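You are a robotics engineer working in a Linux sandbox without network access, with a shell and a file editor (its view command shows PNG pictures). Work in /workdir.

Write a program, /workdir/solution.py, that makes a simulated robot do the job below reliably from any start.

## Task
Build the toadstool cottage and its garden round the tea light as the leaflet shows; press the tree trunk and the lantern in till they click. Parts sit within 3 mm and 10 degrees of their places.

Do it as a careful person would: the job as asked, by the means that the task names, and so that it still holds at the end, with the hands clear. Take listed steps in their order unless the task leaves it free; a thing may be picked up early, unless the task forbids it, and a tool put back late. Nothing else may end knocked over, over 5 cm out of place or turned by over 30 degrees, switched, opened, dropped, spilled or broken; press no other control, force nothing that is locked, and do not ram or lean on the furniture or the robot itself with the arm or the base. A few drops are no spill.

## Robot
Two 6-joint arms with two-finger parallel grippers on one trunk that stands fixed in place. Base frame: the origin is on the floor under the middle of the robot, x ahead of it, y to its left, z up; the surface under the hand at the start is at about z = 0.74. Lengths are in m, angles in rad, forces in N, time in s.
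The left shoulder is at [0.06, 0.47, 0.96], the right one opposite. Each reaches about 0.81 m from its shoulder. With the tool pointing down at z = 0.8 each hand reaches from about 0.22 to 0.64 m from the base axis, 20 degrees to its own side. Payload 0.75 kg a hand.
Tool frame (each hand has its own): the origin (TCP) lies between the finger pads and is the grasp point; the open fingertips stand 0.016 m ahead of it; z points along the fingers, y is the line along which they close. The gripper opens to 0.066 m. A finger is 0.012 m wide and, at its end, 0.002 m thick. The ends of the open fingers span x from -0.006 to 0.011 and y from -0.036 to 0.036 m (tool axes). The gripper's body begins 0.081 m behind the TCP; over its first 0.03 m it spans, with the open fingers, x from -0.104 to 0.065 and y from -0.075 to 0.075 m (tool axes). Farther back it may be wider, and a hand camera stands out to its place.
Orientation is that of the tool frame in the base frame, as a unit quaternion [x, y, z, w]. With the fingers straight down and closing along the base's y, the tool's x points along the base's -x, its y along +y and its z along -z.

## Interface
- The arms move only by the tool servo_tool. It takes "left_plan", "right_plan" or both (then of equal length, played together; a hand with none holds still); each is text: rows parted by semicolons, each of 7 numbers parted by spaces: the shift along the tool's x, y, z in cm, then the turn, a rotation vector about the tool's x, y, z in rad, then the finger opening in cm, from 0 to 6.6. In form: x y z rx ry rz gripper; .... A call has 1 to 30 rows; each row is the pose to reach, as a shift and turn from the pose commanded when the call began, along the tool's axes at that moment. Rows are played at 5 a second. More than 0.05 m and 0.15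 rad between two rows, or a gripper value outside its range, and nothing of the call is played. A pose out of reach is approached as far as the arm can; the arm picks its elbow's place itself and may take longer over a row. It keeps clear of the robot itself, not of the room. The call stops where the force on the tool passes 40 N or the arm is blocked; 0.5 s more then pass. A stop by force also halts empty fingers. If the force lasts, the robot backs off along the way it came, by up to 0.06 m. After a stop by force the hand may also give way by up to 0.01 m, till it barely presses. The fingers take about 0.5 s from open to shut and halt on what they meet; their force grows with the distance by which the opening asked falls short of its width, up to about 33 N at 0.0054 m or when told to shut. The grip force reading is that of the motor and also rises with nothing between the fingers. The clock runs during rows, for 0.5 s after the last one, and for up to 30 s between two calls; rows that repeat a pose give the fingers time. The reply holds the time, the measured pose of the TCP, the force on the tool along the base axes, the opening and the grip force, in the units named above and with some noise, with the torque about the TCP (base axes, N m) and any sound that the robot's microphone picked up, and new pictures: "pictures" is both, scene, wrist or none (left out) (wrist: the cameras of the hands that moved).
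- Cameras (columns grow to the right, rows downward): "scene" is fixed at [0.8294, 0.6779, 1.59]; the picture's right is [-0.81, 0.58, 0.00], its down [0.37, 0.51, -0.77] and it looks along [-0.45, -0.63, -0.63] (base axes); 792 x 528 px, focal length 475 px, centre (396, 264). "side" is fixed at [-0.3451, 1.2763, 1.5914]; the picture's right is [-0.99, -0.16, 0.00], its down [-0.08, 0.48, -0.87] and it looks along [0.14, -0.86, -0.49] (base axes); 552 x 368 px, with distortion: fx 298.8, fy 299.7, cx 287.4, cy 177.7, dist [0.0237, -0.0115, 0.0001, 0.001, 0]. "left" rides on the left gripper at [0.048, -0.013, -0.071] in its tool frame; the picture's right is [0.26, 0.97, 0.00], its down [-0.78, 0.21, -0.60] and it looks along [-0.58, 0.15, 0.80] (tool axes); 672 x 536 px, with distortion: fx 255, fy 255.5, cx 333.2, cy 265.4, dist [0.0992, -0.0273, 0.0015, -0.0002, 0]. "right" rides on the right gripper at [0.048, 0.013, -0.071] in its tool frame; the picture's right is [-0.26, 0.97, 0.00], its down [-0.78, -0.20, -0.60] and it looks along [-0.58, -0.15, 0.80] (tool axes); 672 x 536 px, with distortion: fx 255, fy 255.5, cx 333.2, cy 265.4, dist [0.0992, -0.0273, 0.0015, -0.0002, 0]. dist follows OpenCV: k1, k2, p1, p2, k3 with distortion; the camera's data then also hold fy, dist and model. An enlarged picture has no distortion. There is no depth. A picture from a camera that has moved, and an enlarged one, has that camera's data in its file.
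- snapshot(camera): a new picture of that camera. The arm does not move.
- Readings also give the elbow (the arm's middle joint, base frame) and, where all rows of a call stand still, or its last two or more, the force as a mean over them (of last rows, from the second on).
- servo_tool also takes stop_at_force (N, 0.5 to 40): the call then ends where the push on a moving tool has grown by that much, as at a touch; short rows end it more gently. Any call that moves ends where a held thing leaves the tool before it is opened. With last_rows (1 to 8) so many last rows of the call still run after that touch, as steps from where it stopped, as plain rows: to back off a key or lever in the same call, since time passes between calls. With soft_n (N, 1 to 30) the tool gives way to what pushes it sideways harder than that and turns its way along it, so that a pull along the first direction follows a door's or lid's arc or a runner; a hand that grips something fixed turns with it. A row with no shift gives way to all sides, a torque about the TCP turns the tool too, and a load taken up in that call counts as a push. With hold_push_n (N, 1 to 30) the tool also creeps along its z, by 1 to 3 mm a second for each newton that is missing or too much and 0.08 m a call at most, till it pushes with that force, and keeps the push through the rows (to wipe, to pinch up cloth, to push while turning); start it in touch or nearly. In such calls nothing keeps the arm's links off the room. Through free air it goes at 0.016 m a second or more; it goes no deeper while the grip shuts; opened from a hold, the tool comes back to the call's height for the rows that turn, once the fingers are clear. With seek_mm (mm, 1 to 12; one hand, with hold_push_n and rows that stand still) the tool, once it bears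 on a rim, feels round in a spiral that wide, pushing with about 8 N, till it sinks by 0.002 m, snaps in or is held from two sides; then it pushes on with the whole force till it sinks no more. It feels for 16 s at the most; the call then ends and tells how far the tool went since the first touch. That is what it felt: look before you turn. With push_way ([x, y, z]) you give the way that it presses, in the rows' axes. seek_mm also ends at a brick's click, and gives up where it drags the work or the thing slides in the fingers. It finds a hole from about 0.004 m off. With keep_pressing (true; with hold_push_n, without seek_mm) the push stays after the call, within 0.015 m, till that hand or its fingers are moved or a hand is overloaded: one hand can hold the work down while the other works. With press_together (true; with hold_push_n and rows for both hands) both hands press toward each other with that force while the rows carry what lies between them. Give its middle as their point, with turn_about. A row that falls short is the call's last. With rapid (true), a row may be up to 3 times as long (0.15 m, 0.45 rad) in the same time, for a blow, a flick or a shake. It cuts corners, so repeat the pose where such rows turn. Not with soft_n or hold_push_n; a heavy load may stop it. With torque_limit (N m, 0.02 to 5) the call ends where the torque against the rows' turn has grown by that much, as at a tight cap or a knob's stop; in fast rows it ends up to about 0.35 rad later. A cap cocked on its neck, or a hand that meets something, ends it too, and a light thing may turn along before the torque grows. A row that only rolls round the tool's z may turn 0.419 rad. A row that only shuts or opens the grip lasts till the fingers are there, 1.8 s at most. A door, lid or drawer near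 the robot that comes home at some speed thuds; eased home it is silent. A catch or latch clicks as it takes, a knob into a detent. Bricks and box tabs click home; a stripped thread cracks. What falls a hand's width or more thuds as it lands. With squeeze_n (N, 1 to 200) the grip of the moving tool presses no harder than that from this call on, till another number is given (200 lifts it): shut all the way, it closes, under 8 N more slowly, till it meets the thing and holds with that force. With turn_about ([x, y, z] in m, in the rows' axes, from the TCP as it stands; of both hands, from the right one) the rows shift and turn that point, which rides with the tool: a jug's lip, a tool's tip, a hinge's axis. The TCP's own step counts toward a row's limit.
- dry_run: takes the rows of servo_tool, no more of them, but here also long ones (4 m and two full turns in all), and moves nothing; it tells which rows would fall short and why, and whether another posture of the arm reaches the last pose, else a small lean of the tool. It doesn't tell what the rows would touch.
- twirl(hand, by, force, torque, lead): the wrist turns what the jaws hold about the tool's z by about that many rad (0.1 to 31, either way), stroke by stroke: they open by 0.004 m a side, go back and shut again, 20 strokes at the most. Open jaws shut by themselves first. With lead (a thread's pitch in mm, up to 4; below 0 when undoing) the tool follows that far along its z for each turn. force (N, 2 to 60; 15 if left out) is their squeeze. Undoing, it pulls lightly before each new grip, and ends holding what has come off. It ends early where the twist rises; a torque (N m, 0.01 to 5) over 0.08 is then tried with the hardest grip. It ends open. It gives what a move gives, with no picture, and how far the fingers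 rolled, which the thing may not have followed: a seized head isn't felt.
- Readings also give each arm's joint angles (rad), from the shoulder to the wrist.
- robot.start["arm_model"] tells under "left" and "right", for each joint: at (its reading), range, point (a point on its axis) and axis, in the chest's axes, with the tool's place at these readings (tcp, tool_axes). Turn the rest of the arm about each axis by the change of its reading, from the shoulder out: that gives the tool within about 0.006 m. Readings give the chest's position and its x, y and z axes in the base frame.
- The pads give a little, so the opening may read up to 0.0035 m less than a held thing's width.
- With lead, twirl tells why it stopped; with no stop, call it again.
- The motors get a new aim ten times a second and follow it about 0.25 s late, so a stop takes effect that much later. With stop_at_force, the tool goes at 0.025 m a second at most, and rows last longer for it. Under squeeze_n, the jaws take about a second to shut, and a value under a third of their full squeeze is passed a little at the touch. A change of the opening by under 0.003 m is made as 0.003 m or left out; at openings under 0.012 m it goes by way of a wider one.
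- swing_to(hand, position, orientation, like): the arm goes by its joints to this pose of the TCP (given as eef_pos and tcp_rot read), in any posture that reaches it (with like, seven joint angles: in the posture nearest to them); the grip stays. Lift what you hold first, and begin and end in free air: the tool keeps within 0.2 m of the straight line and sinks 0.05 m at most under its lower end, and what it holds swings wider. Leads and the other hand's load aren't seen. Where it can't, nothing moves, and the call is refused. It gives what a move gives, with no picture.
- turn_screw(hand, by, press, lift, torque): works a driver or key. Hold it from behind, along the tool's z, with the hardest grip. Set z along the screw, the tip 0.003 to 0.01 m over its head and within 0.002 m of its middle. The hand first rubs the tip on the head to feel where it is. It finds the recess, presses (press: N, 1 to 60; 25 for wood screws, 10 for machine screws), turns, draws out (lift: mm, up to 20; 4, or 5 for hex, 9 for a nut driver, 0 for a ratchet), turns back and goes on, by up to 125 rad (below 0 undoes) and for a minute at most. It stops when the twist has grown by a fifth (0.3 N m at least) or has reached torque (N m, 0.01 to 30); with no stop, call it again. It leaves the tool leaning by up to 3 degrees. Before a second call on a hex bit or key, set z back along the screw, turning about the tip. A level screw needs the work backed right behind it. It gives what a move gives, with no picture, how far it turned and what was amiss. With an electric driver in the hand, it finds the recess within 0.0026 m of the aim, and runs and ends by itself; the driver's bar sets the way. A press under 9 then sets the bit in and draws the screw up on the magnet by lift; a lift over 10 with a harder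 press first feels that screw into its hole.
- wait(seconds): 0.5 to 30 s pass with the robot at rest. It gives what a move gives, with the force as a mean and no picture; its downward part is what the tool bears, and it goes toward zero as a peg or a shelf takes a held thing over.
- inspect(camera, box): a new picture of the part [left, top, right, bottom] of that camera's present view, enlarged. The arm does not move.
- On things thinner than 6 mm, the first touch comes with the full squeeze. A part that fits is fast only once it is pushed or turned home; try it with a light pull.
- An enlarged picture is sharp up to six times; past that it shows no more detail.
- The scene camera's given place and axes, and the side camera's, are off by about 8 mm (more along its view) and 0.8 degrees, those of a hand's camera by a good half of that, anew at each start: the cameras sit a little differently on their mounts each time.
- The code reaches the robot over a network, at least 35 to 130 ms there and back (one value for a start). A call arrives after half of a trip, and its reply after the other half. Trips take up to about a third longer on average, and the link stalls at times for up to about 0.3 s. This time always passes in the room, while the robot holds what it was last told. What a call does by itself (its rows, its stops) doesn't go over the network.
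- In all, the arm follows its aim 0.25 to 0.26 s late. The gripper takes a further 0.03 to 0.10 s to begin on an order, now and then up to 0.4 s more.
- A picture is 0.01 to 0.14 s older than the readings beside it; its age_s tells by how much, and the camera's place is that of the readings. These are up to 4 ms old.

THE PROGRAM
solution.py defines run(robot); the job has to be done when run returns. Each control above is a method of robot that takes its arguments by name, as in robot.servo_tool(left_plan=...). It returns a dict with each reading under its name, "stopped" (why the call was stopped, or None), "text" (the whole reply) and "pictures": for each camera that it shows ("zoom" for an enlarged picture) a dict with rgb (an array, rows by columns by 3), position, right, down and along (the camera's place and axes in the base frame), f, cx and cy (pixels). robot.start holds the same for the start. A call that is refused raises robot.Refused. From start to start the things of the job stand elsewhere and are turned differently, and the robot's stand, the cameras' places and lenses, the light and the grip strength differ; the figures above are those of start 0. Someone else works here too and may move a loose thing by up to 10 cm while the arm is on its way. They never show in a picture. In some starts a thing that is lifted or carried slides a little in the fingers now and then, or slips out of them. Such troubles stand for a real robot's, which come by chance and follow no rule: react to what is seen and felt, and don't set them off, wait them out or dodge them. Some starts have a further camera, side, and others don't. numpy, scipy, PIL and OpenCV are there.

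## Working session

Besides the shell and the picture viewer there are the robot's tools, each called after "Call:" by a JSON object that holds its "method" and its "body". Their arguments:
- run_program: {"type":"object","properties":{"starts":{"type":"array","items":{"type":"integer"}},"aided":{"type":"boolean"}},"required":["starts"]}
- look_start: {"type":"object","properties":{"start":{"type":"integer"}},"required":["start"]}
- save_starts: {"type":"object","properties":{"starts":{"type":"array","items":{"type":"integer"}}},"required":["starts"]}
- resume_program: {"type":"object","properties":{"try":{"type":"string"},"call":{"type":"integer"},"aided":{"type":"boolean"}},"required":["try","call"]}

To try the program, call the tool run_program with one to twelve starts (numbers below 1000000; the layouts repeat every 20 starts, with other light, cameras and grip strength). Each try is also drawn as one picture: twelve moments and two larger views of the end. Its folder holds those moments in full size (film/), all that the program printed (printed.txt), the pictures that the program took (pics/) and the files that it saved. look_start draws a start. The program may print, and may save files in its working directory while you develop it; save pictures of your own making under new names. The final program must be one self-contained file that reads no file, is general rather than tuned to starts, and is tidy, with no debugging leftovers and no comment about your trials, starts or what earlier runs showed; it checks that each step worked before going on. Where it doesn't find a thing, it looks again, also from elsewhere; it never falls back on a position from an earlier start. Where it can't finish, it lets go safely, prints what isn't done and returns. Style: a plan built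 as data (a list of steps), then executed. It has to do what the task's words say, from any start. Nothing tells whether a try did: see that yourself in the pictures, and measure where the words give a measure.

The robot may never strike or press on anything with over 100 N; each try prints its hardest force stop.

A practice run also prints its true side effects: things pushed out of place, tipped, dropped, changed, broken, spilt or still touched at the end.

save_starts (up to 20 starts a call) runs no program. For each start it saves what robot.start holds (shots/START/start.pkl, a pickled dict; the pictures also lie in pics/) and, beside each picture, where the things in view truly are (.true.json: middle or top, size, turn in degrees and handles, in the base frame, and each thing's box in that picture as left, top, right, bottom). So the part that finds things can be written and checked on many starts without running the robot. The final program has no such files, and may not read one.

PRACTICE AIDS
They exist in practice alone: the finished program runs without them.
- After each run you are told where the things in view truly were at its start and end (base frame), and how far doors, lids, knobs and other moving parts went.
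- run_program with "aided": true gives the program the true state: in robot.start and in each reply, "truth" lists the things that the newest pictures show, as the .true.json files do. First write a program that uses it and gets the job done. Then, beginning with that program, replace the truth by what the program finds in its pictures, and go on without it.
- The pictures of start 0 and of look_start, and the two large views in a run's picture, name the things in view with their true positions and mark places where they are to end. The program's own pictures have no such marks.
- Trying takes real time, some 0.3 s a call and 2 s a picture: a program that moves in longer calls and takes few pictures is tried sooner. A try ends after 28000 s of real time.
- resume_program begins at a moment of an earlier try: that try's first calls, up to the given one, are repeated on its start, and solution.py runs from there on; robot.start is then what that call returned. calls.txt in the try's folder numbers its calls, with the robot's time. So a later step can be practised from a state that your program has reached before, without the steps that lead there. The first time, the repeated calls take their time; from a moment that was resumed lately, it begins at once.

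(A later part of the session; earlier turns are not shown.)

```bash
cd /workdir && cat src/d_parts.py src/e_fit.py src/g_hand.py; cat dev/go dev/mk.py dev/x_debug.py dev/x_log.py; ls dev runs
```

```text
# ---------------------------------------------------------------- the kit, in millimetres from the middle of each foot

LAWN_TOP = 20.0
PLINTH = np.array([12.0, 24.0])
TREE_HOLE, LANTERN_HOLE = (20.0, -54.0), (-26.0, -62.0)
FENCE_PLACES = [((-34.0, 62.0), -28 * DEG), ((-42.0, -18.0), 0.0)]
SPOT_LEAN = 28 * DEG


def ring_of(piece, count):
    return [piece.moved(rot_z(2 * np.pi * k / count)) for k in range(count)]


def hole(radius, x, y, z):
    return disc("hole", radius).moved(p=(x, y, z))


def base_shape():
    fence_holes = [np.r_[place, 0] + rot_z(yaw) @ [0, y, 0] for place, yaw in FENCE_PLACES for y in (-14, 14)]
    stones = [(-27, 24, 0.0), (-38, 22, 0.31), (-49, 25, -0.16)]
    return Shape([lathe("brown", [(61, 0, 0), (61, 8.6, 1)], 35, 64), lathe("lawn", [(58, 8, 0), (58, LAWN_TOP, 3.9)], 35, 64),
                  block("stone", (*(PLINTH - 20.3), 17), (*(PLINTH + 20.3), 26), 2)]
                 + [hole(2.32, x, y, 19.2) for x, y, _ in fence_holes]
                 + [hole(2.82, *place, 19.2) for place in (TREE_HOLE, LANTERN_HOLE)]
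                 + [mark("stone", circle(24) * (4.1, 6.8)).moved(rot_z(yaw), (x, y, 20.4)) for x, y, yaw in stones])


def light_shape():
    return Shape([lathe("white", [(15, 0, 0.3), (15, 16.4, 0.7)]),
                  lathe("flame", [(2.14, 16.4, 0), (3.9, 22, 0), (2.85, 26.6, 0), (0.68, 31.1, 0)], count=16)])


def wall_shape():
    """The door's slot faces -x, the windows' slots face along y."""
    def side(slot, sill):
        return [block("cream", (21, -28.1, 0), (28.1, 28.1, sill), 1.5),
                block("cream", (21, slot, 0), (28.1, 28.1, 50), 1.5), block("cream", (21, -slot, 0), (28.1, -28.1, 50), 1.5)]
    sides = [side(0, 50)[:1], side(10, 22), side(11.1, 6.4), side(10, 22)]
    return Shape([piece.moved(rot_z(k * 90 * DEG)) for k, pieces in enumerate(sides) for piece in pieces])


def panel(colour, half_width, core, height):
    """Two faces, square to x, with a groove between them for the wall."""
    face = block(colour, (4.05, -half_width, 0), (7, half_width, height), 1.1)
    return ring_of(face, 2) + [block(colour, (-4.5, -core, 0), (4.5, core, height), 0.4)]


def on_face(piece, y, z):
    return piece.moved(rot_y(90 * DEG) @ rot_z(90 * DEG), (7.3, y, z))


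def door_shape():
    return Shape(panel("brown", 14, 10.4, 35.5) + [on_face(disc("yellow", 4.3), 0, 27.4), on_face(disc("yellow", 2.4), 9, 14.7)])


def window_shape():
    panes = [block("yellow", (x * 6.5, y, z - 3.2), (x * 7.35, y * 9, z + 3.2)) for x in (-1, 1) for y in (-1, 1) for z in (6.05, 14.5)]
    return Shape(panel("blue", 13, 9.4, 20.5) + panes)


def roof_shape():
    profile = [(45.4, 0), (46.1, 2.5), (45.45, 7), (43, 13), (38.1, 19), (31.5, 24), (23.4, 28), (7, 31)]
    return Shape([lathe("red", [(r, z, 0) for r, z in profile], count=56), lathe("brown", [(7.5, 30, 0), (7.5, 50, 0.8)], count=24)]
                 + ring_of(disc("hole", 2.4).moved(rot_y(SPOT_LEAN), (26.5, 0, 25.6)), 4))


def peg(colour, radius, length):
    return lathe(colour, [(radius - 0.9, 0, 0), (radius, 1.3, 0), (radius, length, 0)], count=16)


def spot_shape():
    return Shape([peg("wood", 1.96, 12), lathe("white", [(8.3, 11.75, 1.76), (8.3, 20.1, 2.98)], count=32)])


def trunk_shape():
    return Shape([peg("wood", 2.5, 11.5), lathe("brown", [(7.7, 11, 0.5), (6.7, 30.9, 0.5)], count=24),
                  lathe("wood", [(2, 30, 0), (2, 71.5, 0), (1.06, 72.8, 0)], count=16)])


def tier_shape(colour, skirt, cone, lobe, bore):
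    """skirt: radius and height of the solid foot; lobe: how far the nine lobes reach, their radius and height."""
    reach, radius, height = lobe
    lobes = ring_of(lathe(colour, [(radius, 0, 1), (radius, height, 2.5)], count=16).moved(p=(reach - radius, 0, 0)), 9)
    pieces = [lathe(colour, [(skirt[0], 0, 1), (*skirt, 2)], count=27), lathe(colour, [(r, z, 0) for r, z in cone], count=27)]
    return Shape(pieces + lobes + ([hole(2.6, 0, 0, cone[-1][1] - 0.4)] if bore else []))


def fence_shape():
    """It runs along y."""
    posts = [block("white", (-3.57, y - 4.36, 9.3), (3.57, y + 4.36, 36.2), 2.7) for y in (-14, 0, 14)]
    rails = [block("white", (-2, -19.95, z - 2.24), (2, 19.95, z + 2.24), 1) for z in (17.3, 27.4)]
    return Shape(posts + rails + [peg("wood", 1.96, 10).moved(p=(0, y, 0)) for y in (-14, 14)])


def lantern_shape():
    return Shape([peg("wood", 2.5, 11.5), lathe("iron", [(6.07, 11.15, 0.5), (6.07, 16.3, 1.5)], count=24),
                  lathe("iron", [(3.2, 16, 0), (3.2, 38.5, 0)], count=16),
                  lathe("yellow", [(6.36, 38.1, 0.5), (6.97, 51.4, 0)], count=24),
                  lathe("iron", [(8.6, 51.4, 0.3), (2.6, 57.2, 0)], count=24)])


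@dataclass
class Kind:
    shape: Shape
    paint: str              # by which it is looked for
    count: int
    turns: int              # how often it repeats itself round its z axis
    rests: list             # those of its own directions that may point down when it lies about
    grips: list = ()        # the point between the fingertips, the axis they close along, its width, a cost
    mistakes: list = ()     # turns about its z axis, in degrees, after which it looks much the same

    @property
    def layovers(self):
        """The ways in which it may be put down: things on pegs lie, the others stand."""
        return [rest for rest in self.rests if rest[0]][-1:] if "wood" in self.shape.colours else [FOOT]

    def nearest(self, goal, T):
        """Of the poses that look like the goal, the one that is nearest to T."""
        M = goal[:3, :3].T @ T[:3, :3]
        yaw, period = np.arctan2(M[1, 0] - M[0, 1], M[0, 0] + M[1, 1]), 2 * np.pi / self.turns
        return goal @ pose(rot_z(yaw if self.turns == ROUND else np.round(yaw / period) * period))

    @cached_property
    def painted(self):
        return Shape([piece for piece in self.shape.pieces if piece.colour == self.paint])


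ROUND = 36
FOOT, HEAD, FACE, BACK, EDGE, OTHER_EDGE = (0, 0, -1), (0, 0, 1), (1, 0, 0), (-1, 0, 0), (0, 1, 0), (0, -1, 0)


def across(*levels, period=10):
    """Grips across the axis of a round thing, each given by its height and the width there."""
    return [((0, 0, z), rot_z(a * DEG)[:, 1], width, 0.0) for z, width in levels for a in range(0, period, 10)]


def panel_grips(height, aside, width):
    return ([((0, y, height - 4), FACE, 14, abs(y) * 0.03) for y in (-aside, 0, aside)]
            + [((0, 0, z), EDGE, width, 1.5) for z in (height - 4, height / 2)])


WALL_GRIPS = ([((0, 0, 14), EDGE, 56.2, 0.0)]
              + [((x, 0, z), EDGE, 56.2, 0.3) for x in (-18, 18) for z in (24, 42)]
              + [((0, y, z), FACE, 56.2, 0.3) for y in (-19, 19) for z in (24, 42)] + [((24.55, 0, 44), FACE, 7.1, 1.0)])
FENCE_GRIPS = ([((0, y, 31.5), FACE, 7.1, abs(y) * 0.02) for y in (-14, 0, 14)]
               + [((x, 0, 28), EDGE, 39.9, 0.5 + abs(x) * 0.2) for x in (-2.5, 0, 2.5)])

KINDS = {
    "base": Kind(base_shape(), "lawn", 1, 1, [FOOT], mistakes=(180,)),
    "roof": Kind(roof_shape(), "red", 1, 4, [FOOT], across((45, 15), period=90)),
    "rack": Kind(Shape([block("rack", (-16, -93.2, 0), (16, 93.2, 14), 1)]), "rack", 2, 2, [FOOT]),
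    "block": Kind(Shape([block("rack", (-17, -17.5, 0), (17, 17.5, 14), 1)]), "rack", 1, 4, [FOOT]),
    "wall": Kind(wall_shape(), "cream", 1, 1, [FOOT, FACE, BACK, EDGE, OTHER_EDGE], WALL_GRIPS, (90, 180, 270)),
    "tea light": Kind(light_shape(), "flame", 1, ROUND, [FOOT, FACE], across((13, 30), (9, 30))),
    "large tier": Kind(tier_shape("dark green", (22, 8.3), [(20.4, 7), (12, 14.5), (4, 15.7)], (23.4, 8.5, 8.6), True),
                       "dark green", 1, 9, [FOOT, (0.4, 0, 1)], across((6.5, 46), period=40)),
    "medium tier": Kind(tier_shape("green", (17.1, 8.2), [(15.9, 7), (7.8, 13.6), (3.8, 15)], (18.3, 5.8, 8.6), True),
                        "green", 1, 9, [FOOT, (0.5, 0, 1)], across((6.5, 36), period=40)),
    "small tier": Kind(tier_shape("light green", (12.1, 7.8), [(11.2, 7), (3.35, 23.3), (2, 24.3)], (13.3, 3.6, 8.6), False),
                       "light green", 1, 9, [FOOT, (1, 0, 0.55)], across((6.5, 26.5), period=40)),
    "window": Kind(window_shape(), "blue", 2, 2, [FOOT, FACE, EDGE], panel_grips(20.5, 6, 26)),
    "door": Kind(door_shape(), "brown", 1, 1, [FOOT, BACK, FACE, EDGE, OTHER_EDGE], panel_grips(35.5, 7, 28), (180,)),
    "lantern": Kind(lantern_shape(), "yellow", 1, ROUND, [(1, 0, -0.063), FOOT], across((16, 12.1), (24, 6.4), (46, 13.6), (53, 17))),
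    "trunk": Kind(trunk_shape(), "brown", 1, ROUND, [FOOT, FACE], across((28, 13.8), (22, 14.4))),
    "fence": Kind(fence_shape(), "white", 2, 2, [FOOT, FACE], FENCE_GRIPS),
    "spot": Kind(spot_shape(), "white", 4, ROUND, [FOOT, HEAD, FACE, (1, 0, -0.55)], across((17, 16.6))),
}

# ---------------------------------------------------------------- colours

MAT_COLOUR = np.array([138.0, 145.0, 155.0])
# least and most log brightness, log(red / green), log(green / blue), spread of these two
PAINTS = {
    "mat": (4.3, 5.5, -0.04, -0.055, 0.022), "table": (4.8, 5.55, 0.039, 0.141, 0.016),
    "white": (4.5, 5.8, 0.0, 0.0, 0.02), "stone": (4.5, 5.5, 0.02, 0.05, 0.02), "cream": (4.0, 5.8, 0.074, 0.115, 0.03),
    "dark": (0.0, 4.25, 0.0, 0.0, 0.06), "hole": (0.0, 4.1, 0.0, 0.15, 0.5), "iron": (0.0, 4.5, -0.005, -0.06, 0.06),
    "lawn": (4.3, 5.4, -0.284, 0.42, 0.05), "dark green": (3.7, 5.0, -0.525, 0.298, 0.06),
    "green": (3.7, 5.1, -0.505, 0.365, 0.06), "light green": (3.7, 5.1, -0.45, 0.418, 0.06),
    "blue": (3.4, 5.5, -0.295, -0.235, 0.06), "red": (3.9, 5.1, 0.845, 0.055, 0.12),
    "flame": (4.3, 5.3, 0.27, 0.63, 0.09), "yellow": (4.2, 5.45, 0.12, 0.63, 0.09),
    "brown": (3.3, 4.95, 0.3, 0.2, 0.06), "wood": (3.9, 5.4, 0.16, 0.26, 0.06), "rack": (4.2, 5.4, 0.215, 0.27, 0.05),
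}
TINTS = [(-0.12, 0.19), (0.25, 0.02)]       # the most that the lawn and the roof throw on things near them


def tones(colours):
    logs = np.log(np.maximum(colours, 0) + np.float32(12))
    return logs.mean(-1), logs[..., 0] - logs[..., 1], logs[..., 1] - logs[..., 2]


def unlikeness(tone, paint, tints=()):
    """How far these tones lie from the paint, in standard deviations, when light with these tints may fall on it."""
    light, warm, green = tone
    least, most, warm0, green0, spread = paint
    warm, green = warm - warm0, green - green0
    apart = plain = warm ** 2 + green ** 2
    for a, b in tints:
        along, full = warm * a + green * b, a * a + b * b
        share = np.clip(along / full, 0, 1)
        apart = np.minimum(apart, plain - 0.94 * share * (2 * along - share * full))
    outside = np.maximum(np.maximum(least - light, light - most), 0) / 0.08
    return np.sqrt(apart / (spread ** 2 + (1.6 * np.exp(-light)) ** 2) + outside ** 2)


# ---------------------------------------------------------------- fitting shapes to pictures

@dataclass
class Edges:
    """The outline points of a body that a view can show, and the edges found near them."""
    points: np.ndarray
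    outward: np.ndarray
    offset: np.ndarray      # of the edge from the point, along outward
    quality: np.ndarray     # from 0 to 1
    pixel: np.ndarray       # the size of a pixel there
    owner: np.ndarray

    @property
    def support(self):
        return self.quality / (1 + (self.offset / np.hypot(0.35 * MM, 0.7 * self.pixel)) ** 4)


def visible_outline(view, body, others, spacing):
    """The points of the body's outline that the view shows, their outward normals and their pieces, or None."""
    seen = inverse(view.T) @ body.T
    if apply(seen, body.shape.centre)[2] < 0.02:
        return None
    points, outward, owner = body.shape.outline(seen, spacing / view.focal[0])
    points, outward = apply(body.T, points), outward @ body.T[:3, :3].T
    clear = view.shows(view.project(points), 6) & ((points - view.eye) @ view.T[:3, 2] > 0.02)
    for other in [*others, *view.screens]:
        if other is not body and clear.any():
            clear[clear] = ~other.hides(view.eye, points[clear])
    return (points[clear], outward[clear], owner[clear]) if clear.sum() >= 4 else None


def find_edges(view, body, reach, others=(), spacing=5):
    outline = visible_outline(view, body, others, spacing)
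    if outline is None:
        return None
    points, outward, owner = outline
    pixels = view.project(points)
    along = unit(view.project(points + np.cross(outward, unit(points - view.eye)) * MM) - pixels)
    across = np.c_[along[:, 1], -along[:, 0]]
    gain = np.sum(across * (view.project(points + outward * MM) - pixels), 1) / MM
    across, gain = across * np.sign(gain)[:, None], np.maximum(np.abs(gain), 1)
    span = max(reach * np.median(gain), 2.5)
    step = max(span / 12, 0.7)
    places = np.arange(-int(span / step) - 6, int(span / step) + 7) * step
    lines = pixels[:, None] + across[:, None] * places[:, None]
    image = view.blurred(step)
    profile = sum(sample(image, lines + along[:, None] * k * max(step, 1.5)) for k in (-1, 0, 1)) / 3 * view.balance
    tone = tones(profile)
    colours = body.shape.colours[owner]
    apart = unlikeness(tone, np.array([PAINTS[c] for c in colours]).T[..., None], view.tints)
    count = len(places) - 10
    inner = sum(apart[:, k:k + count] for k in (1, 2, 3)) / 3
    outer = sum(apart[:, k:k + count] for k in (7, 8, 9)) / 3
    change = (profile[:, 6:-4] - profile[:, 4:-6])
    change = norm(change - 0.5 * change.mean(2, keepdims=True))
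    contrast = change / (np.exp(tone[0][:, 5:-5]) + 40)
    peak = (change[:, 1:-1] > change[:, :-2]) & (change[:, 1:-1] >= change[:, 2:])
    painted = (0.5 + 0.5 * np.clip((outer - inner) / (1.0 + 0.5 * inner), -0.9, 1)) / (1 + (inner / 5) ** 4)
    quality = (painted * contrast ** 2 / (contrast ** 2 + 0.015 ** 2))[:, 1:-1] * peak
    rank = quality * (contrast[:, 1:-1] + 0.02) ** 0.3 / (1 + (places[6:-6] / span) ** 2)
    i, k = np.arange(len(points)), rank.argmax(1)
    a, b, c = change[i, k], change[i, k + 1], change[i, k + 2]
    offset = places[k + 6] + step * np.clip(0.5 * (a - c) / np.minimum(a - 2 * b + c, -1e-6), -1, 1)
    middle = len(places) // 2
    in_view = np.isin(colours, ("dark", "iron", "hole")) | (unlikeness([t[:, middle - 3] for t in tone], PAINTS["dark"]) > 1.7) | (quality[i, k] > 0.3)
    return Edges(*(v[in_view] for v in (points, outward, offset / gain, quality[i, k], 1 / gain, owner)))


def edge_equations(edges, origin, reach):
    """Information and gradient for a step of the body about the origin."""
    noise = np.hypot(0.1 * MM, 0.35 * edges.pixel)
    weight = 0.2 * edges.quality / noise ** 2 / (1 + edges.offset ** 2 / (4 * noise ** 2 + (0.4 * reach) ** 2)) ** 2
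    J = np.c_[np.cross(edges.points - origin, edges.outward), edges.outward]
    return J.T @ (J * weight[:, None]), J.T @ (weight * edges.offset)


@dataclass
class Fit:
    T: np.ndarray
    information: np.ndarray
    score: float            # the share of the outline that the pictures confirm
    count: int              # the number of outline points in view


def score(fit):
    return fit.score


def evidence(fit):
    return (fit.score - 0.3) * fit.count


def fit_body(shape, T, views, prior, reaches=(4, 2, 1, 0.6), others=(), expected=None, spacing=5):
    """Moves the shape from T till its outlines match the views; prior holds it to the expected pose."""
    expected = T if expected is None else expected
    information, found = prior, []
    for reach in np.multiply(reaches, MM):
        body = Body(shape, T)
        found = [e for e in (find_edges(view, body, reach, others, spacing) for view in views) if e is not None]
        for shrink in (1.5, 1, 0.6):
            information, gradient = prior.copy(), prior @ difference(expected, T)
            for edges in found:
                more, pull = edge_equations(edges, T[:3, 3], reach * shrink)
                information, gradient = information + more, gradient + pull
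            step = np.linalg.solve(information, gradient)
            for edges in found:
                edges.offset = edges.offset - np.sum((np.cross(step[:3], edges.points - T[:3, 3]) + step[3:]) * edges.outward, 1)
            T = nudged(T, step)
    count = sum(len(edges.points) for edges in found)
    return Fit(T, information, sum(edges.support.sum() for edges in found) / (count + 3), count)


# ---------------------------------------------------------------- the hand, in millimetres along the tool's axes

def slabs(*levels):
    """A convex piece through rectangles (z, least x, most x, least y, most y)."""
    return solid("dark", [(x, y, z) for z, x0, x1, y0, y1 in levels for x in (x0, x1) for y in (y0, y1)])


KNUCKLE = (-30, -19.3, 17.6, 4.67, 22.1)
FINGER = Shape([slabs((16.3, -1.75, 8.3, 0, 1.4), KNUCKLE), slabs(KNUCKLE, (-50, -31, 28, 5, 29), (-81, -22, 22, 0, 30))])
PALM = Shape([slabs((-81, -22, 22, -75, 75), (-111, -22, 22, -75, 75)), slabs((-81, -104, -60, -24, 24), (-130, -104, 0, -24, 24)),
              slabs((-67, 52, 58, -26, 26), (-81, 36, 66, -26, 26), (-111, 0, 60, -26, 26)),
              slabs((-100, -32, 32, -38, 38), (-235, -32, 32, -38, 38))])
PAD = np.array([3.3, 0.0, 14.3]) * MM       # the point between the fingertips that grips
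WIDE_OPEN = 66 * MM


def fingers(T, opening):
    shut = 1 - opening / WIDE_OPEN
    place = pose(p=(0, opening / 2, shut * (1.44 - 2.8 * shut) * MM))
    return [Body(FINGER, T @ place), Body(FINGER, T @ np.diag([1.0, -1.0, 1.0, 1.0]) @ place)]


def hand(T, opening):
    return [*fingers(T, opening), Body(PALM, T)]
#!/bin/bash
# go [run k [until]] : debug build; with run and k it resumes there
cd /workdir
if [ -n "$2" ]; then
  dev/py -c "
import pickle,re
st=pickle.load(open('runs/$1/state%02d.pkl'%$2,'rb')); c=st.get('call')
try: off=int(open('runs/$1/offset').read())
except: off=0
print('resume $1 at call',c and c+off)
open('/tmp/res.py','w').write('RESUME=(\"$1\",$2); UNTIL=${3:-99}; open(\"offset\",\"w\").write(\"%s\")\n'%((c or ${CALL:-0})+off))"
else echo "UNTIL=${1:-99}" > /tmp/res.py; fi
dev/py dev/mk.py dev/x_debug.py /tmp/res.py
import glob,sys
src=''.join(open(f).read() for f in sorted(glob.glob('/workdir/src/*.py')))
if len(sys.argv)>1: src+=open('/workdir/dev/x_log.py').read()+''.join(open(f).read() for f in sys.argv[1:])
open('/workdir/solution.py','w').write(src); compile(src,'s','exec'); print(len(src.splitlines()),'lines')

import traceback, os, copy
DBG=dict(n=0,robot=None,t0=time.time())
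def P(*a): print(f"[{DBG['robot'].n-1}]",*a,flush=True)
def mmdeg(d): return 'd(%5.1f %5.1f %5.1f)mm (%5.1f %5.1f %5.1f)deg'%(*(d[3:]*1e3),*(d[:3]/DEG))
def overlay(view,bodies,others,label):
    im=view.rgb[:,:,::-1].copy()
    for b in bodies:
        e=find_edges(view,b,1e-3,others)
        if e is not None:
            for p,s,ql in zip(view.project(e.points),e.support,e.quality):
                cv2.circle(im,tuple(np.int32(p*8)),11,(0,255,0) if s>0.5 else (0,200,255) if s>0.25 else (0,0,255) if ql>0.25 else (255,0,255),-1,cv2.LINE_AA,3)
    im=cv2.resize(im,(504,402),interpolation=cv2.INTER_AREA); cv2.putText(im,label,(5,20),0,0.6,(0,0,255),2); return im
def wrap(cls,name):
    def deco(f):
        old=getattr(cls,name); setattr(cls,name,lambda s,*a,**k:f(old,s,*a,**k))
    return deco
@wrap(Crew,'measure')
def _(old,s,thing,views,*a,**k):
    T0=thing.T.copy(); fit=None
    try: fit=old(s,thing,views,*a,**k)
    finally:
        DBG['n']+=1; n=DBG['n']; others=s.world.screens(thing.centre,[thing])
        zs=[v for v in views if v.lens is None][-2:] if thing.name!='base' else views[-4:][::2]
        zs=zs if len(zs)>1 else views[-2:]
        if fit: P(f'  m{n} {thing.name} s={fit.score:.2f} n={fit.count}',mmdeg(difference(thing.T,T0)),'doubt %.2f'%(doubt_of(fit.information)*1e3)) if thing.host is None and thing.name!='base' or fit.score<0.6 or norm(difference(thing.T,T0)[3:])>0.4e-3 else 0
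        else: P(f'  m{n} {thing.name} FAILED')
        cv2.imwrite(f'm{n:03d}.jpg',np.hstack([overlay(v,[thing],others,f'm{n} {thing.name}') for v in zs]),[1,85])
        note(DBG['robot'],'measure',n=n,name=thing.name,T0=T0,T=thing.T,views=[(v.T,getattr(v,'call',None)) for v in views],world=[(t.name,t.T) for t in s.world.things],screens=[[(b.shape is FINGER,b.shape is PALM,b.T) for b in v.screens] for v in views],balance=[v.balance for v in views])
    return fit
@wrap(Crew,'anchor')
def _(old,s,views,thing):
    T0=views[0].T; old(s,views,thing); d=apply(views[0].T@inverse(T0),thing.centre)-thing.centre; d=d@T0[:3,:3]
    if norm(d[:2])>0.25e-3: P('    anchor',d*1e3)
@wrap(Fitting,'sight')
def _(old,s):
    old(s); d=difference(s.part.T,s.goal); P('    height %.1f aside %.2f turn %.1f'%(s.height*1e3,norm(sideways(d[3:],s.axis))*1e3,norm(d[:3])/DEG))
@wrap(Arm,'press')
def _(old,s,force,point):
    p0=apply(s.tool,PAD); old(s,force,point); P('  press',force,'F',s.force,'M',s.torque,'moved',(apply(s.tool,PAD)-p0)*1e3,'lag',(s.aim-s.angles+sag(s.angles))*1e3)
@wrap(Arm,'correct')
def _(old,s,step,point,axis):
    old(s,step,point,axis); P('  correct',s.side,mmdeg(step))
@wrap(Arm,'slide')
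def _(old,s,shift,point,*a,**k):
    r=old(s,shift,point,*a,**k); P('  slide',s.side,shift*1e3,'short',r*1e3,'F',s.force,'lag',(s.aim-s.angles)*1e3); return r
@wrap(Arm,'play')
def _(old,s,aims,span=None,**k):
    try: old(s,aims,span,**k)
    finally:
        extra={a:b for a,b in s.reply.items() if 'sound' in a or 'heard' in a}
        lines=[l for l in s.reply['text'].splitlines() if not l.startswith(('clock','left_','right_','chest','left j','right j'))]
        if lines or extra: P('  TEXT',lines,extra)
    if span is not None and span==0: P('  fingers',s.side,'span %.1f opening %.1f'%(span*1e3,s.opening*1e3),'grip',s.reply[s.side+'_gripper_force'])
@wrap(Arm,'look')
def _(old,s):
    v=old(s)
    if len(s.calibration.samples)>11 and (not v.sighting or not v.sighting.placed): P('  look',s.side,'NO GRID' if not v.sighting else 'unplaced')
    return v
@wrap(View,'__init__')
def _(old,s,picture,T):
    old(s,picture,T); s.call=picture.get('call')
@wrap(Handler,'pick')
def _(old,s,arm,thing,hold):
    P('PICK',thing.name,arm.side,thing.centre*1e3,'tilt %.0f'%np.degrees(np.arccos(-hold.tool[2,2])),'w %.1f open %.1f'%(hold.width*1e3,hold.opening*1e3),'q',arm.calibration.angles(hold.tool))
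    try: old(s,arm,thing,hold)
    except Surprise as e: P('SURPRISE',e); raise
    P('  grip vs plan',mmdeg(difference(arm.grip,inverse(hold.tool)@hold.pose.T@pose(inverse(hold.pose.T)[:3,:3]@hold.pose.T[:3,:3]))) if thing.kind.turns==1 else '', 'pad in thing',apply(inverse(arm.grip),PAD)*1e3)
@wrap(Handler,'hold_for')
def _(old,s,arm,poses):
    h=old(s,arm,poses); P('PLACE',arm.held.name,h.pose.T[:3,3]*1e3,'tilt %.0f drop %.0f open %.1f'%(np.degrees(np.arccos(-h.tool[2,2])),h.pose.drop*1e3,h.opening*1e3),'q',arm.calibration.angles(h.tool)); return h
def state_of(b):
    things=b.world.things
    st=DBG['robot'].start; first={k:v for k,v in st.items() if k!='pictures'}|dict(pictures={c:{a:v for a,v in p.items() if a!='rgb'} for c,p in st['pictures'].items()})
    return dict(first=first,call=DBG['robot'].last_move,things=[(t.name,t.T,things.index(t.host) if t.host else None) for t in things],mat=b.world.mat,leaflets=[x.shape.points for x in b.world.leaflets],
        arms=[dict(aim=a.aim,aim_known=a.aim_known,pull=a.pull,span=a.span,mat_colours=a.mat_colours,cal=a.calibration.__dict__|dict(samples=[x.__dict__ for x in a.calibration.samples])) for a in b.arms])
def restore(b,st):
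    b.world=World(st['mat'],[Body(Shape([solid('white',p/MM)]),np.eye(4)) for p in st['leaflets']]); b.world.things=[Thing(n,T) for n,T,_ in st['things']]
    for t,(_,_,h) in zip(b.world.things,st['things']): t.host=None if h is None else b.world.things[h]
    for a,d in zip(b.arms,st['arms']):
        cal=d.pop('cal'); a.__dict__.update(d); a.calibration.__dict__.update(cal); a.calibration.samples=[Sighting(**x) for x in cal['samples']]
@wrap(Builder,'build')
def _(old,s,step):
    before=[t for t in s.world.things if t.host]; k=len(before)
    if not os.path.exists(f'state{k:02d}.pkl') or k==0: pickle.dump(state_of(s),open(f'state{k:02d}.pkl','wb'))
    P('=====',k,step.part,'real %.0f'%(time.time()-DBG['t0']),'clock',max(a.reply['clock'] for a in s.arms)); old(s,step)
    pickle.dump(state_of(s),open(f'state{k+1:02d}.pkl','wb'))
    for t in s.world.named(step.part):
        if t.host and t not in before:
            d=min((difference(inverse(t.host.T)@t.T,t.kind.nearest(T,inverse(t.host.T)@t.T)) for T in step.seats),key=lambda d:norm(d[3:])); P('SEATED',t.name,mmdeg(d))
@wrap(World,'update')
def _(old,s,*a):
    T0={t:t.T for t in s.things}; old(s,*a)
    P('SURVEY new:',[(t.name,np.round(t.centre*1e3).tolist()) for t in s.things if t not in T0] if T0 else len(s.things),'lack',[k for k in KINDS if len(s.named(k))<KINDS[k].count],'moved',[(t.name,round(norm(t.T[:3,3]-T0[t][:3,3])*1e3,1)) for t in s.things if t in T0 and norm(t.T[:3,3]-T0[t][:3,3])>1.5e-3])
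_run=run
RESUME=None; UNTIL=99
def run(robot):
    DBG['robot']=robot=Logged(robot)
    try:
        if RESUME is None and UNTIL==99: _run(robot)
        else:
            if RESUME:
                first=pickle.load(open(f'/workdir/runs/{RESUME[0]}/state{RESUME[1]:02d}.pkl','rb')).get('first') or pickle.load(open(f'/workdir/runs/{RESUME[0]}/log.pkl','rb'))[3]
                for c,p in first['pictures'].items(): p['rgb']=np.zeros((536,672,3),'u1')
                now=robot.start; robot.start=first; b=Builder(robot)
                for a in b.arms: a.read(now)
                restore(b,pickle.load(open(f'/workdir/runs/{RESUME[0]}/state{RESUME[1]:02d}.pkl','rb'))); b.surveys=1
            else: b=Builder(robot)
            b.work(PLAN[RESUME[1] if RESUME else 0:UNTIL])
    except Exception as e: print(''.join(l for l in traceback.format_tb(e.__traceback__) if 'in _\n' not in l and 'lambda' not in l and 'in run' not in l).replace('~','').replace('^',''),repr(e))
    P('END real %.0f'%(time.time()-DBG['t0']))
    print(' '*1500+'.')

import pickle, time
class Logged:
    def __init__(s,robot):
        s.robot=robot; s.start=robot.start; s.Refused=robot.Refused; s.f=open('log.pkl','wb'); s.n=0; s.put('start',{},robot.start,0)
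    def put(s,name,kw,r,dt):
        d={k:v for k,v in r.items() if k!='pictures'}
        d['pictures']={c:{a:b for a,b in p.items() if a!='rgb'} for c,p in (r.get('pictures') or {}).items()}
        for p in (r.get('pictures') or {}).values(): p['call']=s.n
        pickle.dump((s.n,name,kw,d,dt),s.f); s.f.flush(); s.last_move=s.n if 'left_opening' in r else s.last_move; s.n+=1
    def __getattr__(s,name):
        def call(**kw):
            t=time.time(); r=getattr(s.robot,name)(**kw); s.put(name,kw,r,time.time()-t); return r
        return call
def note(robot,tag,**data):
    with open('notes.pkl','ab') as f: pickle.dump((robot.n-1,tag,data),f)
np.set_printoptions(precision=2,suppress=True,linewidth=200)
dev:
V.pkl
aims.py
ba.pkl
col.pkl
colstats.py
cover.py
dims.py
dims2.py
fingers.py
go
lib.py
locshots.py
logs.py
mk.py
mont.py
ms.py
off.py
par
py
rm.py
shots.pkl
showv.py
t_cal.py
t_find.py
t_fit.py
t_plan.py
t_re.py
t_watch.py
tile.py
w_1.pkl
w_12.pkl
w_15.pkl
w_2.pkl
w_4.pkl
w_5.pkl
w_6.pkl
w_8.pkl
x_common.py
x_debug.py
x_grid.py
x_log.py

runs:
002_start1
003_start0
004_start0
005_start0
005_start1
005_start2
006_start0
007_start0
008_start0
008_start7
009_start0
010_start0
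011_start0
012_start1
012_start12
012_start15
012_start2
012_start4
012_start5
012_start6
012_start8
013_start8
014_start8
015_start8
016_start8
017_start8
018_start8
019_start8
020_start8
```

Call:
{"method": "resume_program", "body": {"try": "019_start8", "call": 283}}

```text
start 8: the program ran to its end; ended at 1231 s after 223 calls; force stops 0; side effects: roof spot is still touched; picture: runs/021_start8/film.png
truly, at the start (base frame, m): electric tea light middle [0.384, -0.14, 0.764], turned 39.0 degrees; cottage wall middle [0.455, 0.165, 0.774], turned -82.0 degrees; brown door panel middle [0.379, 0.243, 0.767], turned -165.0 degrees; blue window panel middle [0.309, 0.225, 0.759], turned 67.0 degrees; blue window panel middle [0.338, 0.166, 0.759], turned 176.0 degrees; red toadstool roof middle [0.35, -0.227, 0.774], turned -101.0 degrees; white roof spot middle [0.6, 0.202, 0.75], turned 163.0 degrees; white roof spot middle [0.443, 0.331, 0.759], turned 176.0 degrees; white roof spot middle [0.578, 0.116, 0.759], turned 141.0 degrees; white roof spot middle [0.587, 0.274, 0.75], turned -147.0 degrees; large tree tier middle [0.268, 0.089, 0.757], turned -105.0 degrees; medium tree tier middle [0.6, -0.29, 0.752], turned 152.0 degrees; small tree tier middle [0.45, 0.255, 0.761], turned -90.0 degrees; white fence middle [0.545, -0.165, 0.771], turned -90.0 degrees; white fence middle [0.545, -0.24, 0.771], turned -90.0 degrees; tree trunk middle [0.545, -0.3, 0.788], turned -90.0 degrees
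truly, at the end (base frame, m): electric tea light middle [0.488, 0.024, 0.785], turned 0.0 degrees; cottage wall middle [0.487, 0.023, 0.794], turned -90.0 degrees; brown door panel middle [0.463, 0.023, 0.794], turned -91.0 degrees; blue window panel middle [0.487, 0.048, 0.801], turned -180.0 degrees; blue window panel middle [0.487, -0.001, 0.801], turned 0.0 degrees; red toadstool roof middle [0.351, -0.226, 0.774], turned -103.0 degrees; white roof spot middle [0.372, 0.13, 0.759], turned 144.0 degrees; white roof spot middle [0.578, 0.116, 0.759], turned 141.0 degrees; white roof spot middle [0.484, -0.01, 0.835], turned 5.0 degrees; large tree tier middle [0.268, 0.089, 0.757], turned -105.0 degrees; medium tree tier middle [0.6, -0.29, 0.752], turned 152.0 degrees; small tree tier middle [0.45, 0.255, 0.761], turned -90.0 degrees; white fence middle [0.545, -0.165, 0.771], turned -90.0 degrees; white fence middle [0.545, -0.24, 0.771], turned -90.0 degrees; tree trunk middle [0.545, -0.3, 0.788], turned -90.0 degrees; garden lantern middle [0.383, -0.327, 0.756], turned -71.0 degrees
truly, parts that move: pink mailer right inner wall turns from 90 (shut) to 0 (open) degrees: 0 at the start, 0 to 0 on the way, 0 at the end
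ag [ -5.73 -27.5  -18.61  -9.52  22.79  -1.14]
[202]   m29 spot s=0.89 n=217 d( -0.3  -0.2   0.3)mm (  1.1  -1.8   3.5)deg doubt 0.38
[203]   fingers right span 0.0 opening 15.5 grip 18.5
[204]   slide right [ 0.  0. 35.] short [ 0.93 -0.5  -0.31] F [ 1.2   1.67 -2.47] lag [ -3.41 -54.59 -28.27  -7.    29.82  -5.65]
[205]   m30 spot s=0.92 n=197 d( -0.6   0.5   0.6)mm (  0.3   2.9  -5.4)deg doubt 0.64
[205]   grip vs plan  pad in thing [-0.43  0.06 15.94]
[205] PLACE spot [491.86  12.56  80.7 ] tilt 31 drop 3 open 23.5 q [ 0.96  0.84  1.02 -0.51  0.94  1.9 ]
[211]   m31 roof FAILED
spot: the roof is not where it was expected
[211] PLACE spot [491.86  12.56  80.7 ] tilt 31 drop 3 open 23.5 q [ 0.96  0.84  1.02 -0.51  0.94  1.9 ]
[217]   m32 roof FAILED
spot: the roof is not where it was expected
[217] PLACE spot [491.86  12.56  80.7 ] tilt 31 drop 3 open 23.5 q [ 0.96  0.84  1.02 -0.51  0.94  1.9 ]
[223]   m33 roof FAILED
spot: the roof is not where it was expected
[223] END real 734
                                                                                                                                                                                                                                                                                                                                                                                                                                                                                                                                                                                                                                                                                                                                                                                                                                                                                                                                                                                                                                                                                                                                                                                                                                                                                                                                                                                                                                                          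                                                                                                  .
```

```bash
cd /workdir && ls runs/019_start8 runs/021_start8 | head -80; cat runs/019_start8/offset; echo; head -5 runs/019_start8/calls.txt | cut -c1-200; wc -l runs/019_start8/calls.txt; grep -n "=====" runs/019_start8/printed.txt; grep -n "=====" runs/018_start8/printed.txt; cat runs/018_start8/offset; echo; cut -c1-150 runs/021_start8/printed.txt | head -60; tail -3 solution.py; grep -n "^RESUME" solution.py
```

```text
runs/019_start8:
calls.txt
film
film.png
log.pkl
m001.jpg
m002.jpg
m003.jpg
m004.jpg
m005.jpg
m006.jpg
m007.jpg
m008.jpg
m009.jpg
m010.jpg
m011.jpg
m012.jpg
m013.jpg
m014.jpg
m015.jpg
m016.jpg
m017.jpg
m018.jpg
m019.jpg
m020.jpg
m021.jpg
m022.jpg
m023.jpg
m024.jpg
m025.jpg
m026.jpg
m027.jpg
m028.jpg
m029.jpg
m030.jpg
m031.jpg
m032.jpg
notes.pkl
offset
pics
printed.txt
solution.py
state05.pkl
state06.pkl
state07.pkl

runs/021_start8:
calls.txt
film
film.png
log.pkl
m001.jpg
m002.jpg
m003.jpg
m004.jpg
m005.jpg
m006.jpg
m007.jpg
m008.jpg
m009.jpg
m010.jpg
m011.jpg
m012.jpg
m013.jpg
m014.jpg
m015.jpg
m016.jpg
m017.jpg
m018.jpg
m019.jpg
m020.jpg
m021.jpg
m022.jpg
m023.jpg
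m024.jpg
m025.jpg
m026.jpg
m027.jpg
m028.jpg
m029.jpg
237
1 2.0 s swing_to
2 3.6 s swing_to
3 6.9 s servo_tool
4 10.5 s servo_tool
5 13.5 s servo_tool
402 runs/019_start8/calls.txt
1:[0] ===== 5 roof real 144 clock 481.0
36:[47] ===== 6 spot real 252 clock 560.1
65:[85] ===== 7 spot real 339 clock 629.7
69:[113] ===== 7 spot real 418 clock 723.8
73:[139] ===== 7 spot real 493 clock 810.7
77:[165] ===== 7 spot real 568 clock 901.4
1:[0] ===== 3 window real 73 clock 314.7
28:[36] ===== 4 window real 169 clock 386.7
80:[91] ===== 5 roof real 306 clock 481.0
147
[0] ===== 6 spot real 52 clock 559.3
[0] PICK spot left [448.04 341.11  10.06] tilt 1 w 16.6 open 27.6 q [-0.32  0.5   1.86 -0.06  0.77 -0.03]
[3]   m1 spot s=0.86 n=189 d( -0.1   0.1  -0.0)mm ( -0.4   0.5  -0.0)deg doubt 0.52
[7]   m2 spot s=0.91 n=326 d( -0.1  -0.1  -0.1)mm (  0.2   0.2  -0.0)deg doubt 0.21
[8]   correct left d(  2.5   0.7  -0.1)mm (  0.0   0.0   0.0)deg
[9]   slide left [ -0.2    0.39 -11.96] short [-0.07  0.7   0.69] F [ 1.21 -0.06  1.75] lag [ 2.94 -8.96 -1.1   0.63 -3.42  2.93]
[10]   m3 spot s=0.92 n=179 d(  0.0  -0.0  -0.1)mm (  0.1   0.4   0.0)deg doubt 0.50
[11]   fingers left span 0.0 opening 15.2 grip 19.7
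[12]   slide left [ 0.  0. 35.] short [ 0.1  -0.9   1.24] F [ 0.16 -0.24 -3.08] lag [  0.71 -36.01 -14.78   7.2    3.22  -6.25]
[13]   m4 spot s=0.87 n=145 d(  0.0   0.3   0.5)mm (  3.8   0.4  -0.0)deg doubt 0.79
[13]   grip vs plan  pad in thing [-0.52  0.16 16.08]
[13] PLACE spot [471.34  34.34  79.33] tilt 29 drop 3 open 27.7 q [-0.94  0.71  1.25  0.41  0.87 -1.02]
[18]   m5 roof FAILED
spot: the roof is not where it was expected
[18] PLACE spot [471.34  34.34  79.33] tilt 29 drop 3 open 27.7 q [-0.94  0.71  1.25  0.41  0.87 -1.02]
[23]   look right NO GRID
[24]   m6 roof FAILED
spot: the roof is not where it was expected
[24] PLACE spot [471.34  34.34  79.33] tilt 29 drop 3 open 27.7 q [-0.94  0.71  1.25  0.41  0.87 -1.02]
[29]   look right NO GRID
[30]   m7 roof FAILED
spot: the roof is not where it was expected
solution.py:2246: RuntimeWarning: invalid value encountered in arccos
  h=old(s,arm,poses); P('PLACE',arm.held.name,h.pose.T[:3,3]*1e3,'tilt %.0f drop %.0f open %.1f'%(np.degrees(np.arccos(-h.tool[2,2])),h.pose.drop*1e3,
[30] PLACE spot [381.3  141.68   0.08] tilt nan drop 8 open 27.7 q [-0.79  0.62  1.59 -0.07  0.92  0.06]
[33]   m8 spot s=0.77 n=147 d( -0.2  -0.0  -0.2)mm ( -0.3   0.6   0.0)deg doubt 0.82
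[34]   slide left [ -0.  -0. -17.] short [ 0.53  0.21 -1.63] F [ 0.9  -0.39  1.61] lag [ 0.51 -4.18 -3.54 10.62 -4.47 -2.1 ]
[36]   slide left [ 0.  0. 25.] short [-1.56 -0.03  0.48] F [ 0.39 -0.68 -2.97] lag [  3.93 -32.85 -18.35   7.48   7.57 -10.44]
[62] SURVEY new: [] lack [] moved []
[62] ===== 6 spot real 253 clock 752.7
[62] PICK spot left [587.71 284.18   1.33] tilt 25 w 16.6 open 27.6 q [-0.41  0.75  1.5   0.34  0.55 -0.78]
[64]   m9 spot s=0.83 n=219 d( 12.2  -0.3  -1.2)mm ( -0.7 -47.5   0.4)deg doubt 0.39
[64] SURPRISE the spot lies otherwise than it seemed
[64] PICK spot left [591.87 284.04   0.71] tilt 13 w 16.6 open 27.6 q [-0.36  0.82  1.28  0.04  0.83 -0.33]
[66]   m10 spot s=0.84 n=386 d( -0.0   0.2   0.0)mm (  0.2   0.0   0.1)deg doubt 0.29
[69]   m11 spot s=0.87 n=522 d(  0.0  -0.0  -0.0)mm ( -0.0  -0.0  -0.0)deg doubt 0.22
[70]   correct left d(  2.7   1.6   1.2)mm ( -0.0  -0.0   0.0)deg
[70]   look left NO GRID
[71]   correct left d( -0.1   0.8  -0.1)mm (  0.0  -0.0   0.0)deg
[71]   look left NO GRID
[72]   slide left [ -0.12  -0.19 -14.48] short [ 0.68 -0.29  0.87] F [-0.89  0.38  1.37] lag [ 2.35 -9.67 -8.58  4.8   0.32 -1.52]
[73]   m12 spot s=0.92 n=179 d( -0.0  -0.1   0.0)mm ( -0.3   0.2  -0.1)deg doubt 0.51
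[74]   fingers left span 0.0 opening 15.2 grip 19.2
[75]   slide left [ 0.  0. 35.] short [-0.8   0.9  -2.58] F [ 0.47 -0.19 -2.92] lag [  3.41 -42.19 -17.66   5.03   4.09   4.25]
[75]   look left NO GRID
[76]   m13 spot s=0.88 n=131 d(  1.1   0.6   2.6)mm (  2.4   1.0   0.8)deg doubt 1.04
[76]   grip vs plan  pad in thing [-3.17  0.51 14.24]
[76] PLACE spot [470.76  33.74  80.1 ] tilt 22 drop 3 open 27.7 q [-0.92  0.77  1.11  0.26  1.02 -1.05]
[81]   m14 roof FAILED
spot: the roof is not where it was expected
[81] PLACE spot [470.76  33.74  80.1 ] tilt 22 drop 3 open 27.7 q [-0.92  0.77  1.11  0.26  1.02 -1.05]
[87]   m15 roof FAILED
spot: the roof is not where it was expected
[87] PLACE spot [470.76  33.74  80.1 ] tilt 22 drop 3 open 27.7 q [-0.92  0.77  1.11  0.26  1.02 -1.05]
[93]   m16 roof FAILED
spot: the roof is not where it was expected
[93] PLACE spot [ 381.   -152.81    1.09] tilt 55 drop 1 open 27.7 q [-0.92  1.1   1.03 -1.35  0.56  1.65]
[97]   m17 spot s=0.64 n=119 d(  0.0  -0.1  -0.1)mm ( -0.2   0.0  -0.1)deg doubt 1.42
[98]   slide left [ -0.    -0.   -11.71] short [ 0.42  0.21 -2.08] F [-3.3   4.95  3.64] lag [  3.2   -6.57 -17.39   6.06  -6.55  -4.69]
[100]   slide left [ 0.  0. 25.] short [ 0.34 -0.96  2.76] F [ 4.27 -5.7  -3.84] lag [  5.92 -44.65  -3.1    9.72   7.12  -5.53]
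    P('END real %.0f'%(time.time()-DBG['t0']))
    print(' '*1500+'.')
RESUME=("019_start8",6); UNTIL=17; open("offset","w").write("283")
2271:RESUME=None; UNTIL=99
2288:RESUME=("019_start8",6); UNTIL=17; open("offset","w").write("283")
```

```bash
cd /workdir && sed -n 230,290p runs/019_start8/calls.txt | cut -c1-100 > /tmp/a.txt; sed -n 230,290p runs/021_start8/calls.txt | cut -c1-100 > /tmp/b.txt; paste /tmp/a.txt /tmp/b.txt; head -36 runs/019_start8/printed.txt | cut -c1-170
```

```text
230 474.2 s servo_tool	230 474.2 s servo_tool
231 474.7 s inspect	231 474.7 s inspect
232 475.5 s servo_tool	232 475.5 s servo_tool
233 475.8 s inspect	233 475.8 s inspect
234 477.3 s servo_tool	234 477.3 s servo_tool
235 479.8 s servo_tool	235 479.8 s servo_tool
236 480.2 s inspect	236 480.2 s inspect
237 481.0 s servo_tool	237 481.0 s servo_tool
238 485.8 s servo_tool	238 485.8 s servo_tool
239 492.0 s servo_tool	239 492.0 s servo_tool
240 492.5 s inspect	240 492.5 s inspect
241 499.3 s servo_tool	241 499.3 s servo_tool
242 501.2 s servo_tool	242 501.2 s servo_tool
243 501.5 s inspect	243 501.5 s inspect
244 504.8 s servo_tool	244 504.8 s servo_tool
245 506.8 s servo_tool	245 506.8 s servo_tool
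246 507.1 s inspect	246 507.1 s inspect
247 509.1 s servo_tool	247 509.1 s servo_tool
248 511.9 s servo_tool	248 511.1 s servo_tool
249 512.2 s inspect	249 511.5 s inspect
250 519.1 s servo_tool	250 518.4 s servo_tool
251 520.0 s servo_tool	251 519.2 s servo_tool
252 524.0 s servo_tool	252 523.2 s servo_tool
253 524.8 s servo_tool	253 524.0 s servo_tool
254 525.1 s inspect	254 524.4 s inspect
255 525.4 s inspect	255 524.7 s inspect
256 529.2 s servo_tool	256 528.5 s servo_tool
257 529.6 s inspect	257 528.8 s inspect
258 530.4 s servo_tool	258 529.6 s servo_tool
259 530.8 s inspect	259 530.0 s inspect
260 534.5 s servo_tool	260 533.7 s servo_tool
261 534.9 s inspect	261 534.1 s inspect
262 535.7 s servo_tool	262 534.9 s servo_tool
263 536.0 s inspect	263 535.3 s inspect
264 539.7 s servo_tool	264 539.0 s servo_tool
265 540.1 s inspect	265 539.3 s inspect
266 540.9 s servo_tool	266 540.2 s servo_tool
267 541.3 s inspect	267 540.6 s inspect
268 545.2 s servo_tool	268 544.4 s servo_tool
269 545.5 s inspect	269 544.8 s inspect
270 546.4 s servo_tool	270 545.6 s servo_tool
271 546.7 s inspect	271 545.9 s inspect
272 549.5 s servo_tool	272 548.8 s servo_tool
273 549.9 s inspect	273 549.1 s inspect
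274 550.8 s servo_tool	274 550.0 s servo_tool
275 551.1 s inspect	275 550.3 s inspect
276 553.0 s servo_tool	276 552.3 s servo_tool
277 553.4 s inspect	277 552.6 s inspect
278 554.2 s servo_tool	278 553.5 s servo_tool
279 554.6 s inspect	279 553.9 s inspect
280 556.5 s servo_tool	280 555.7 s servo_tool
281 558.9 s servo_tool	281 558.1 s servo_tool
282 559.2 s inspect	282 558.5 s inspect
283 560.1 s servo_tool	283 559.3 s servo_tool
284 560.4 s inspect	284 564.4 s servo_tool
285 567.1 s servo_tool	285 571.0 s servo_tool
286 573.1 s servo_tool	286 571.4 s inspect
287 573.4 s inspect	287 572.8 s servo_tool
288 580.3 s servo_tool	288 579.5 s servo_tool
289 581.1 s servo_tool	289 582.1 s servo_tool
290 581.5 s inspect	290 582.5 s inspect
[0] ===== 5 roof real 144 clock 481.0
[0] PICK roof right [ 354.92 -217.     24.91] tilt 30 w 15.0 open 26.0 q [ 0.45  0.48  1.91  0.57  1.   -2.14]
[3]   m1 roof s=0.94 n=333 d( -0.2   0.1   0.1)mm ( -0.0  -0.0  -0.0)deg doubt 0.12
[6]   m2 roof s=0.89 n=712 d(  0.2  -0.1  -0.2)mm (  0.1   0.1   0.0)deg doubt 0.06
[7]   correct right d(  0.7  -0.3  -1.9)mm (  0.0  -0.0   0.0)deg
[8]   slide right [ -0.22   0.26 -15.84] short [-0.26  0.33 -0.3 ] F [ 1.5 -0.6  1.5] lag [-0.69 -4.52  3.14  8.9  -6.51 -8.56]
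[9]   m3 roof s=0.94 n=376 d(  0.2  -0.2   0.1)mm (  0.2   0.1  -0.1)deg doubt 0.09
[10]   fingers right span 0.0 opening 13.6 grip 19.0
[11]   slide right [ 0.  0. 35.] short [-0.53 -0.36 -0.63] F [ 0.6 -0.3 -3.8] lag [ -1.37 -26.85 -11.38   1.95   3.54   4.64]
[12]   m4 roof s=0.92 n=356 d(  0.0  -0.4   1.3)mm ( -0.1  -0.1   0.1)deg doubt 0.10
[12]   grip vs plan  pad in thing [ 0.16  0.14 43.87]
[12] PLACE roof [491.92  33.44  62.81] tilt 30 drop 0 open 26.6 q [ 0.87  0.84  0.99 -0.03  0.81  0.07]
[18]   m5 wall s=0.95 n=249 d(  0.0  -0.2   0.9)mm ( -0.4  -0.3   0.1)deg doubt 0.23
[18]   m6 roof s=0.94 n=664 d( -0.0  -0.0  -0.2)mm ( -0.2   0.1  -0.2)deg doubt 0.06
[19]   correct right d(  0.2   0.8  -0.5)mm ( -0.0  -0.0   0.0)deg
[22]   m7 wall s=0.93 n=233 d( -0.1  -0.1  -0.2)mm (  0.1   0.3  -0.1)deg doubt 0.34
[22]   m8 roof s=0.93 n=664 d( -0.1   0.0  -0.3)mm ( -0.0   0.0   0.2)deg doubt 0.06
[23]   correct right d( -0.1  -1.2  -0.8)mm ( -0.0  -0.0  -0.0)deg
[26]   m9 wall s=0.94 n=243 d( -0.0   0.1   0.0)mm (  0.2  -0.0  -0.0)deg doubt 0.26
[26]   m10 roof s=0.94 n=666 d(  0.0   0.1   0.1)mm (  0.0  -0.0  -0.1)deg doubt 0.06
[27]   correct right d(  0.4  -0.1  -1.1)mm (  0.0  -0.0   0.0)deg
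[30]   m11 wall s=0.95 n=247 d(  0.0  -0.0   0.1)mm ( -0.1  -0.0   0.0)deg doubt 0.24
[30]   m12 roof s=0.93 n=666 d( -0.0  -0.0   0.0)mm ( -0.0   0.0   0.0)deg doubt 0.06
[31]   correct right d(  0.4   0.2   0.3)mm (  0.0  -0.0   0.0)deg
[34]   m13 wall s=0.95 n=242 d( -0.0  -0.0  -0.1)mm ( -0.1   0.1  -0.0)deg doubt 0.27
[34]   m14 roof s=0.93 n=667 d(  0.0  -0.0  -0.1)mm (  0.0   0.0   0.1)deg doubt 0.06
[35]   slide right [ 0.01  0.01 -8.  ] short [-1.07 -0.43 -0.61] F [ 0.2 -0.4  3.1] lag [-4.16 -8.81  2.6   5.76 -8.85 -5.53]
[38]   m15 roof s=0.78 n=667 d( -0.3  -0.2  -0.9)mm ( -0.1   0.1  -0.3)deg doubt 0.07
[39]   slide right [ 0.01  0.01 -5.  ] short [-0.49 -0.01 -0.63] F [1.3 1.1 6.6] lag [-3.57 -5.14 -3.93  5.39 -1.17 -4.19]
[42]   m16 roof s=0.94 n=666 d(  0.2  -0.0   1.1)mm ( -0.2   0.1  -0.0)deg doubt 0.06
[43]   fingers right span 26.6 opening 26.7 grip 0.0
[44]   slide right [-0.03 -0.04 25.  ] short [ 0.36 -0.3  -1.78] F [ 0.2  0.5 -2.3] lag [ -2.2  -43.42  -6.25   1.03  -8.66  -4.28]
[47]   m17 wall s=0.95 n=186 d(  0.3   0.0  -0.3)mm ( -0.4  -0.0  -0.2)deg doubt 0.64
[47]   m18 roof s=0.91 n=702 d(  0.0  -0.1  -0.1)mm (  0.0   0.1   0.0)deg doubt 0.06
[47] SEATED roof d(  0.6   0.3   0.0)mm (  0.6   0.1  -0.2)deg
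[47] ===== 6 spot real 252 clock 560.1
```

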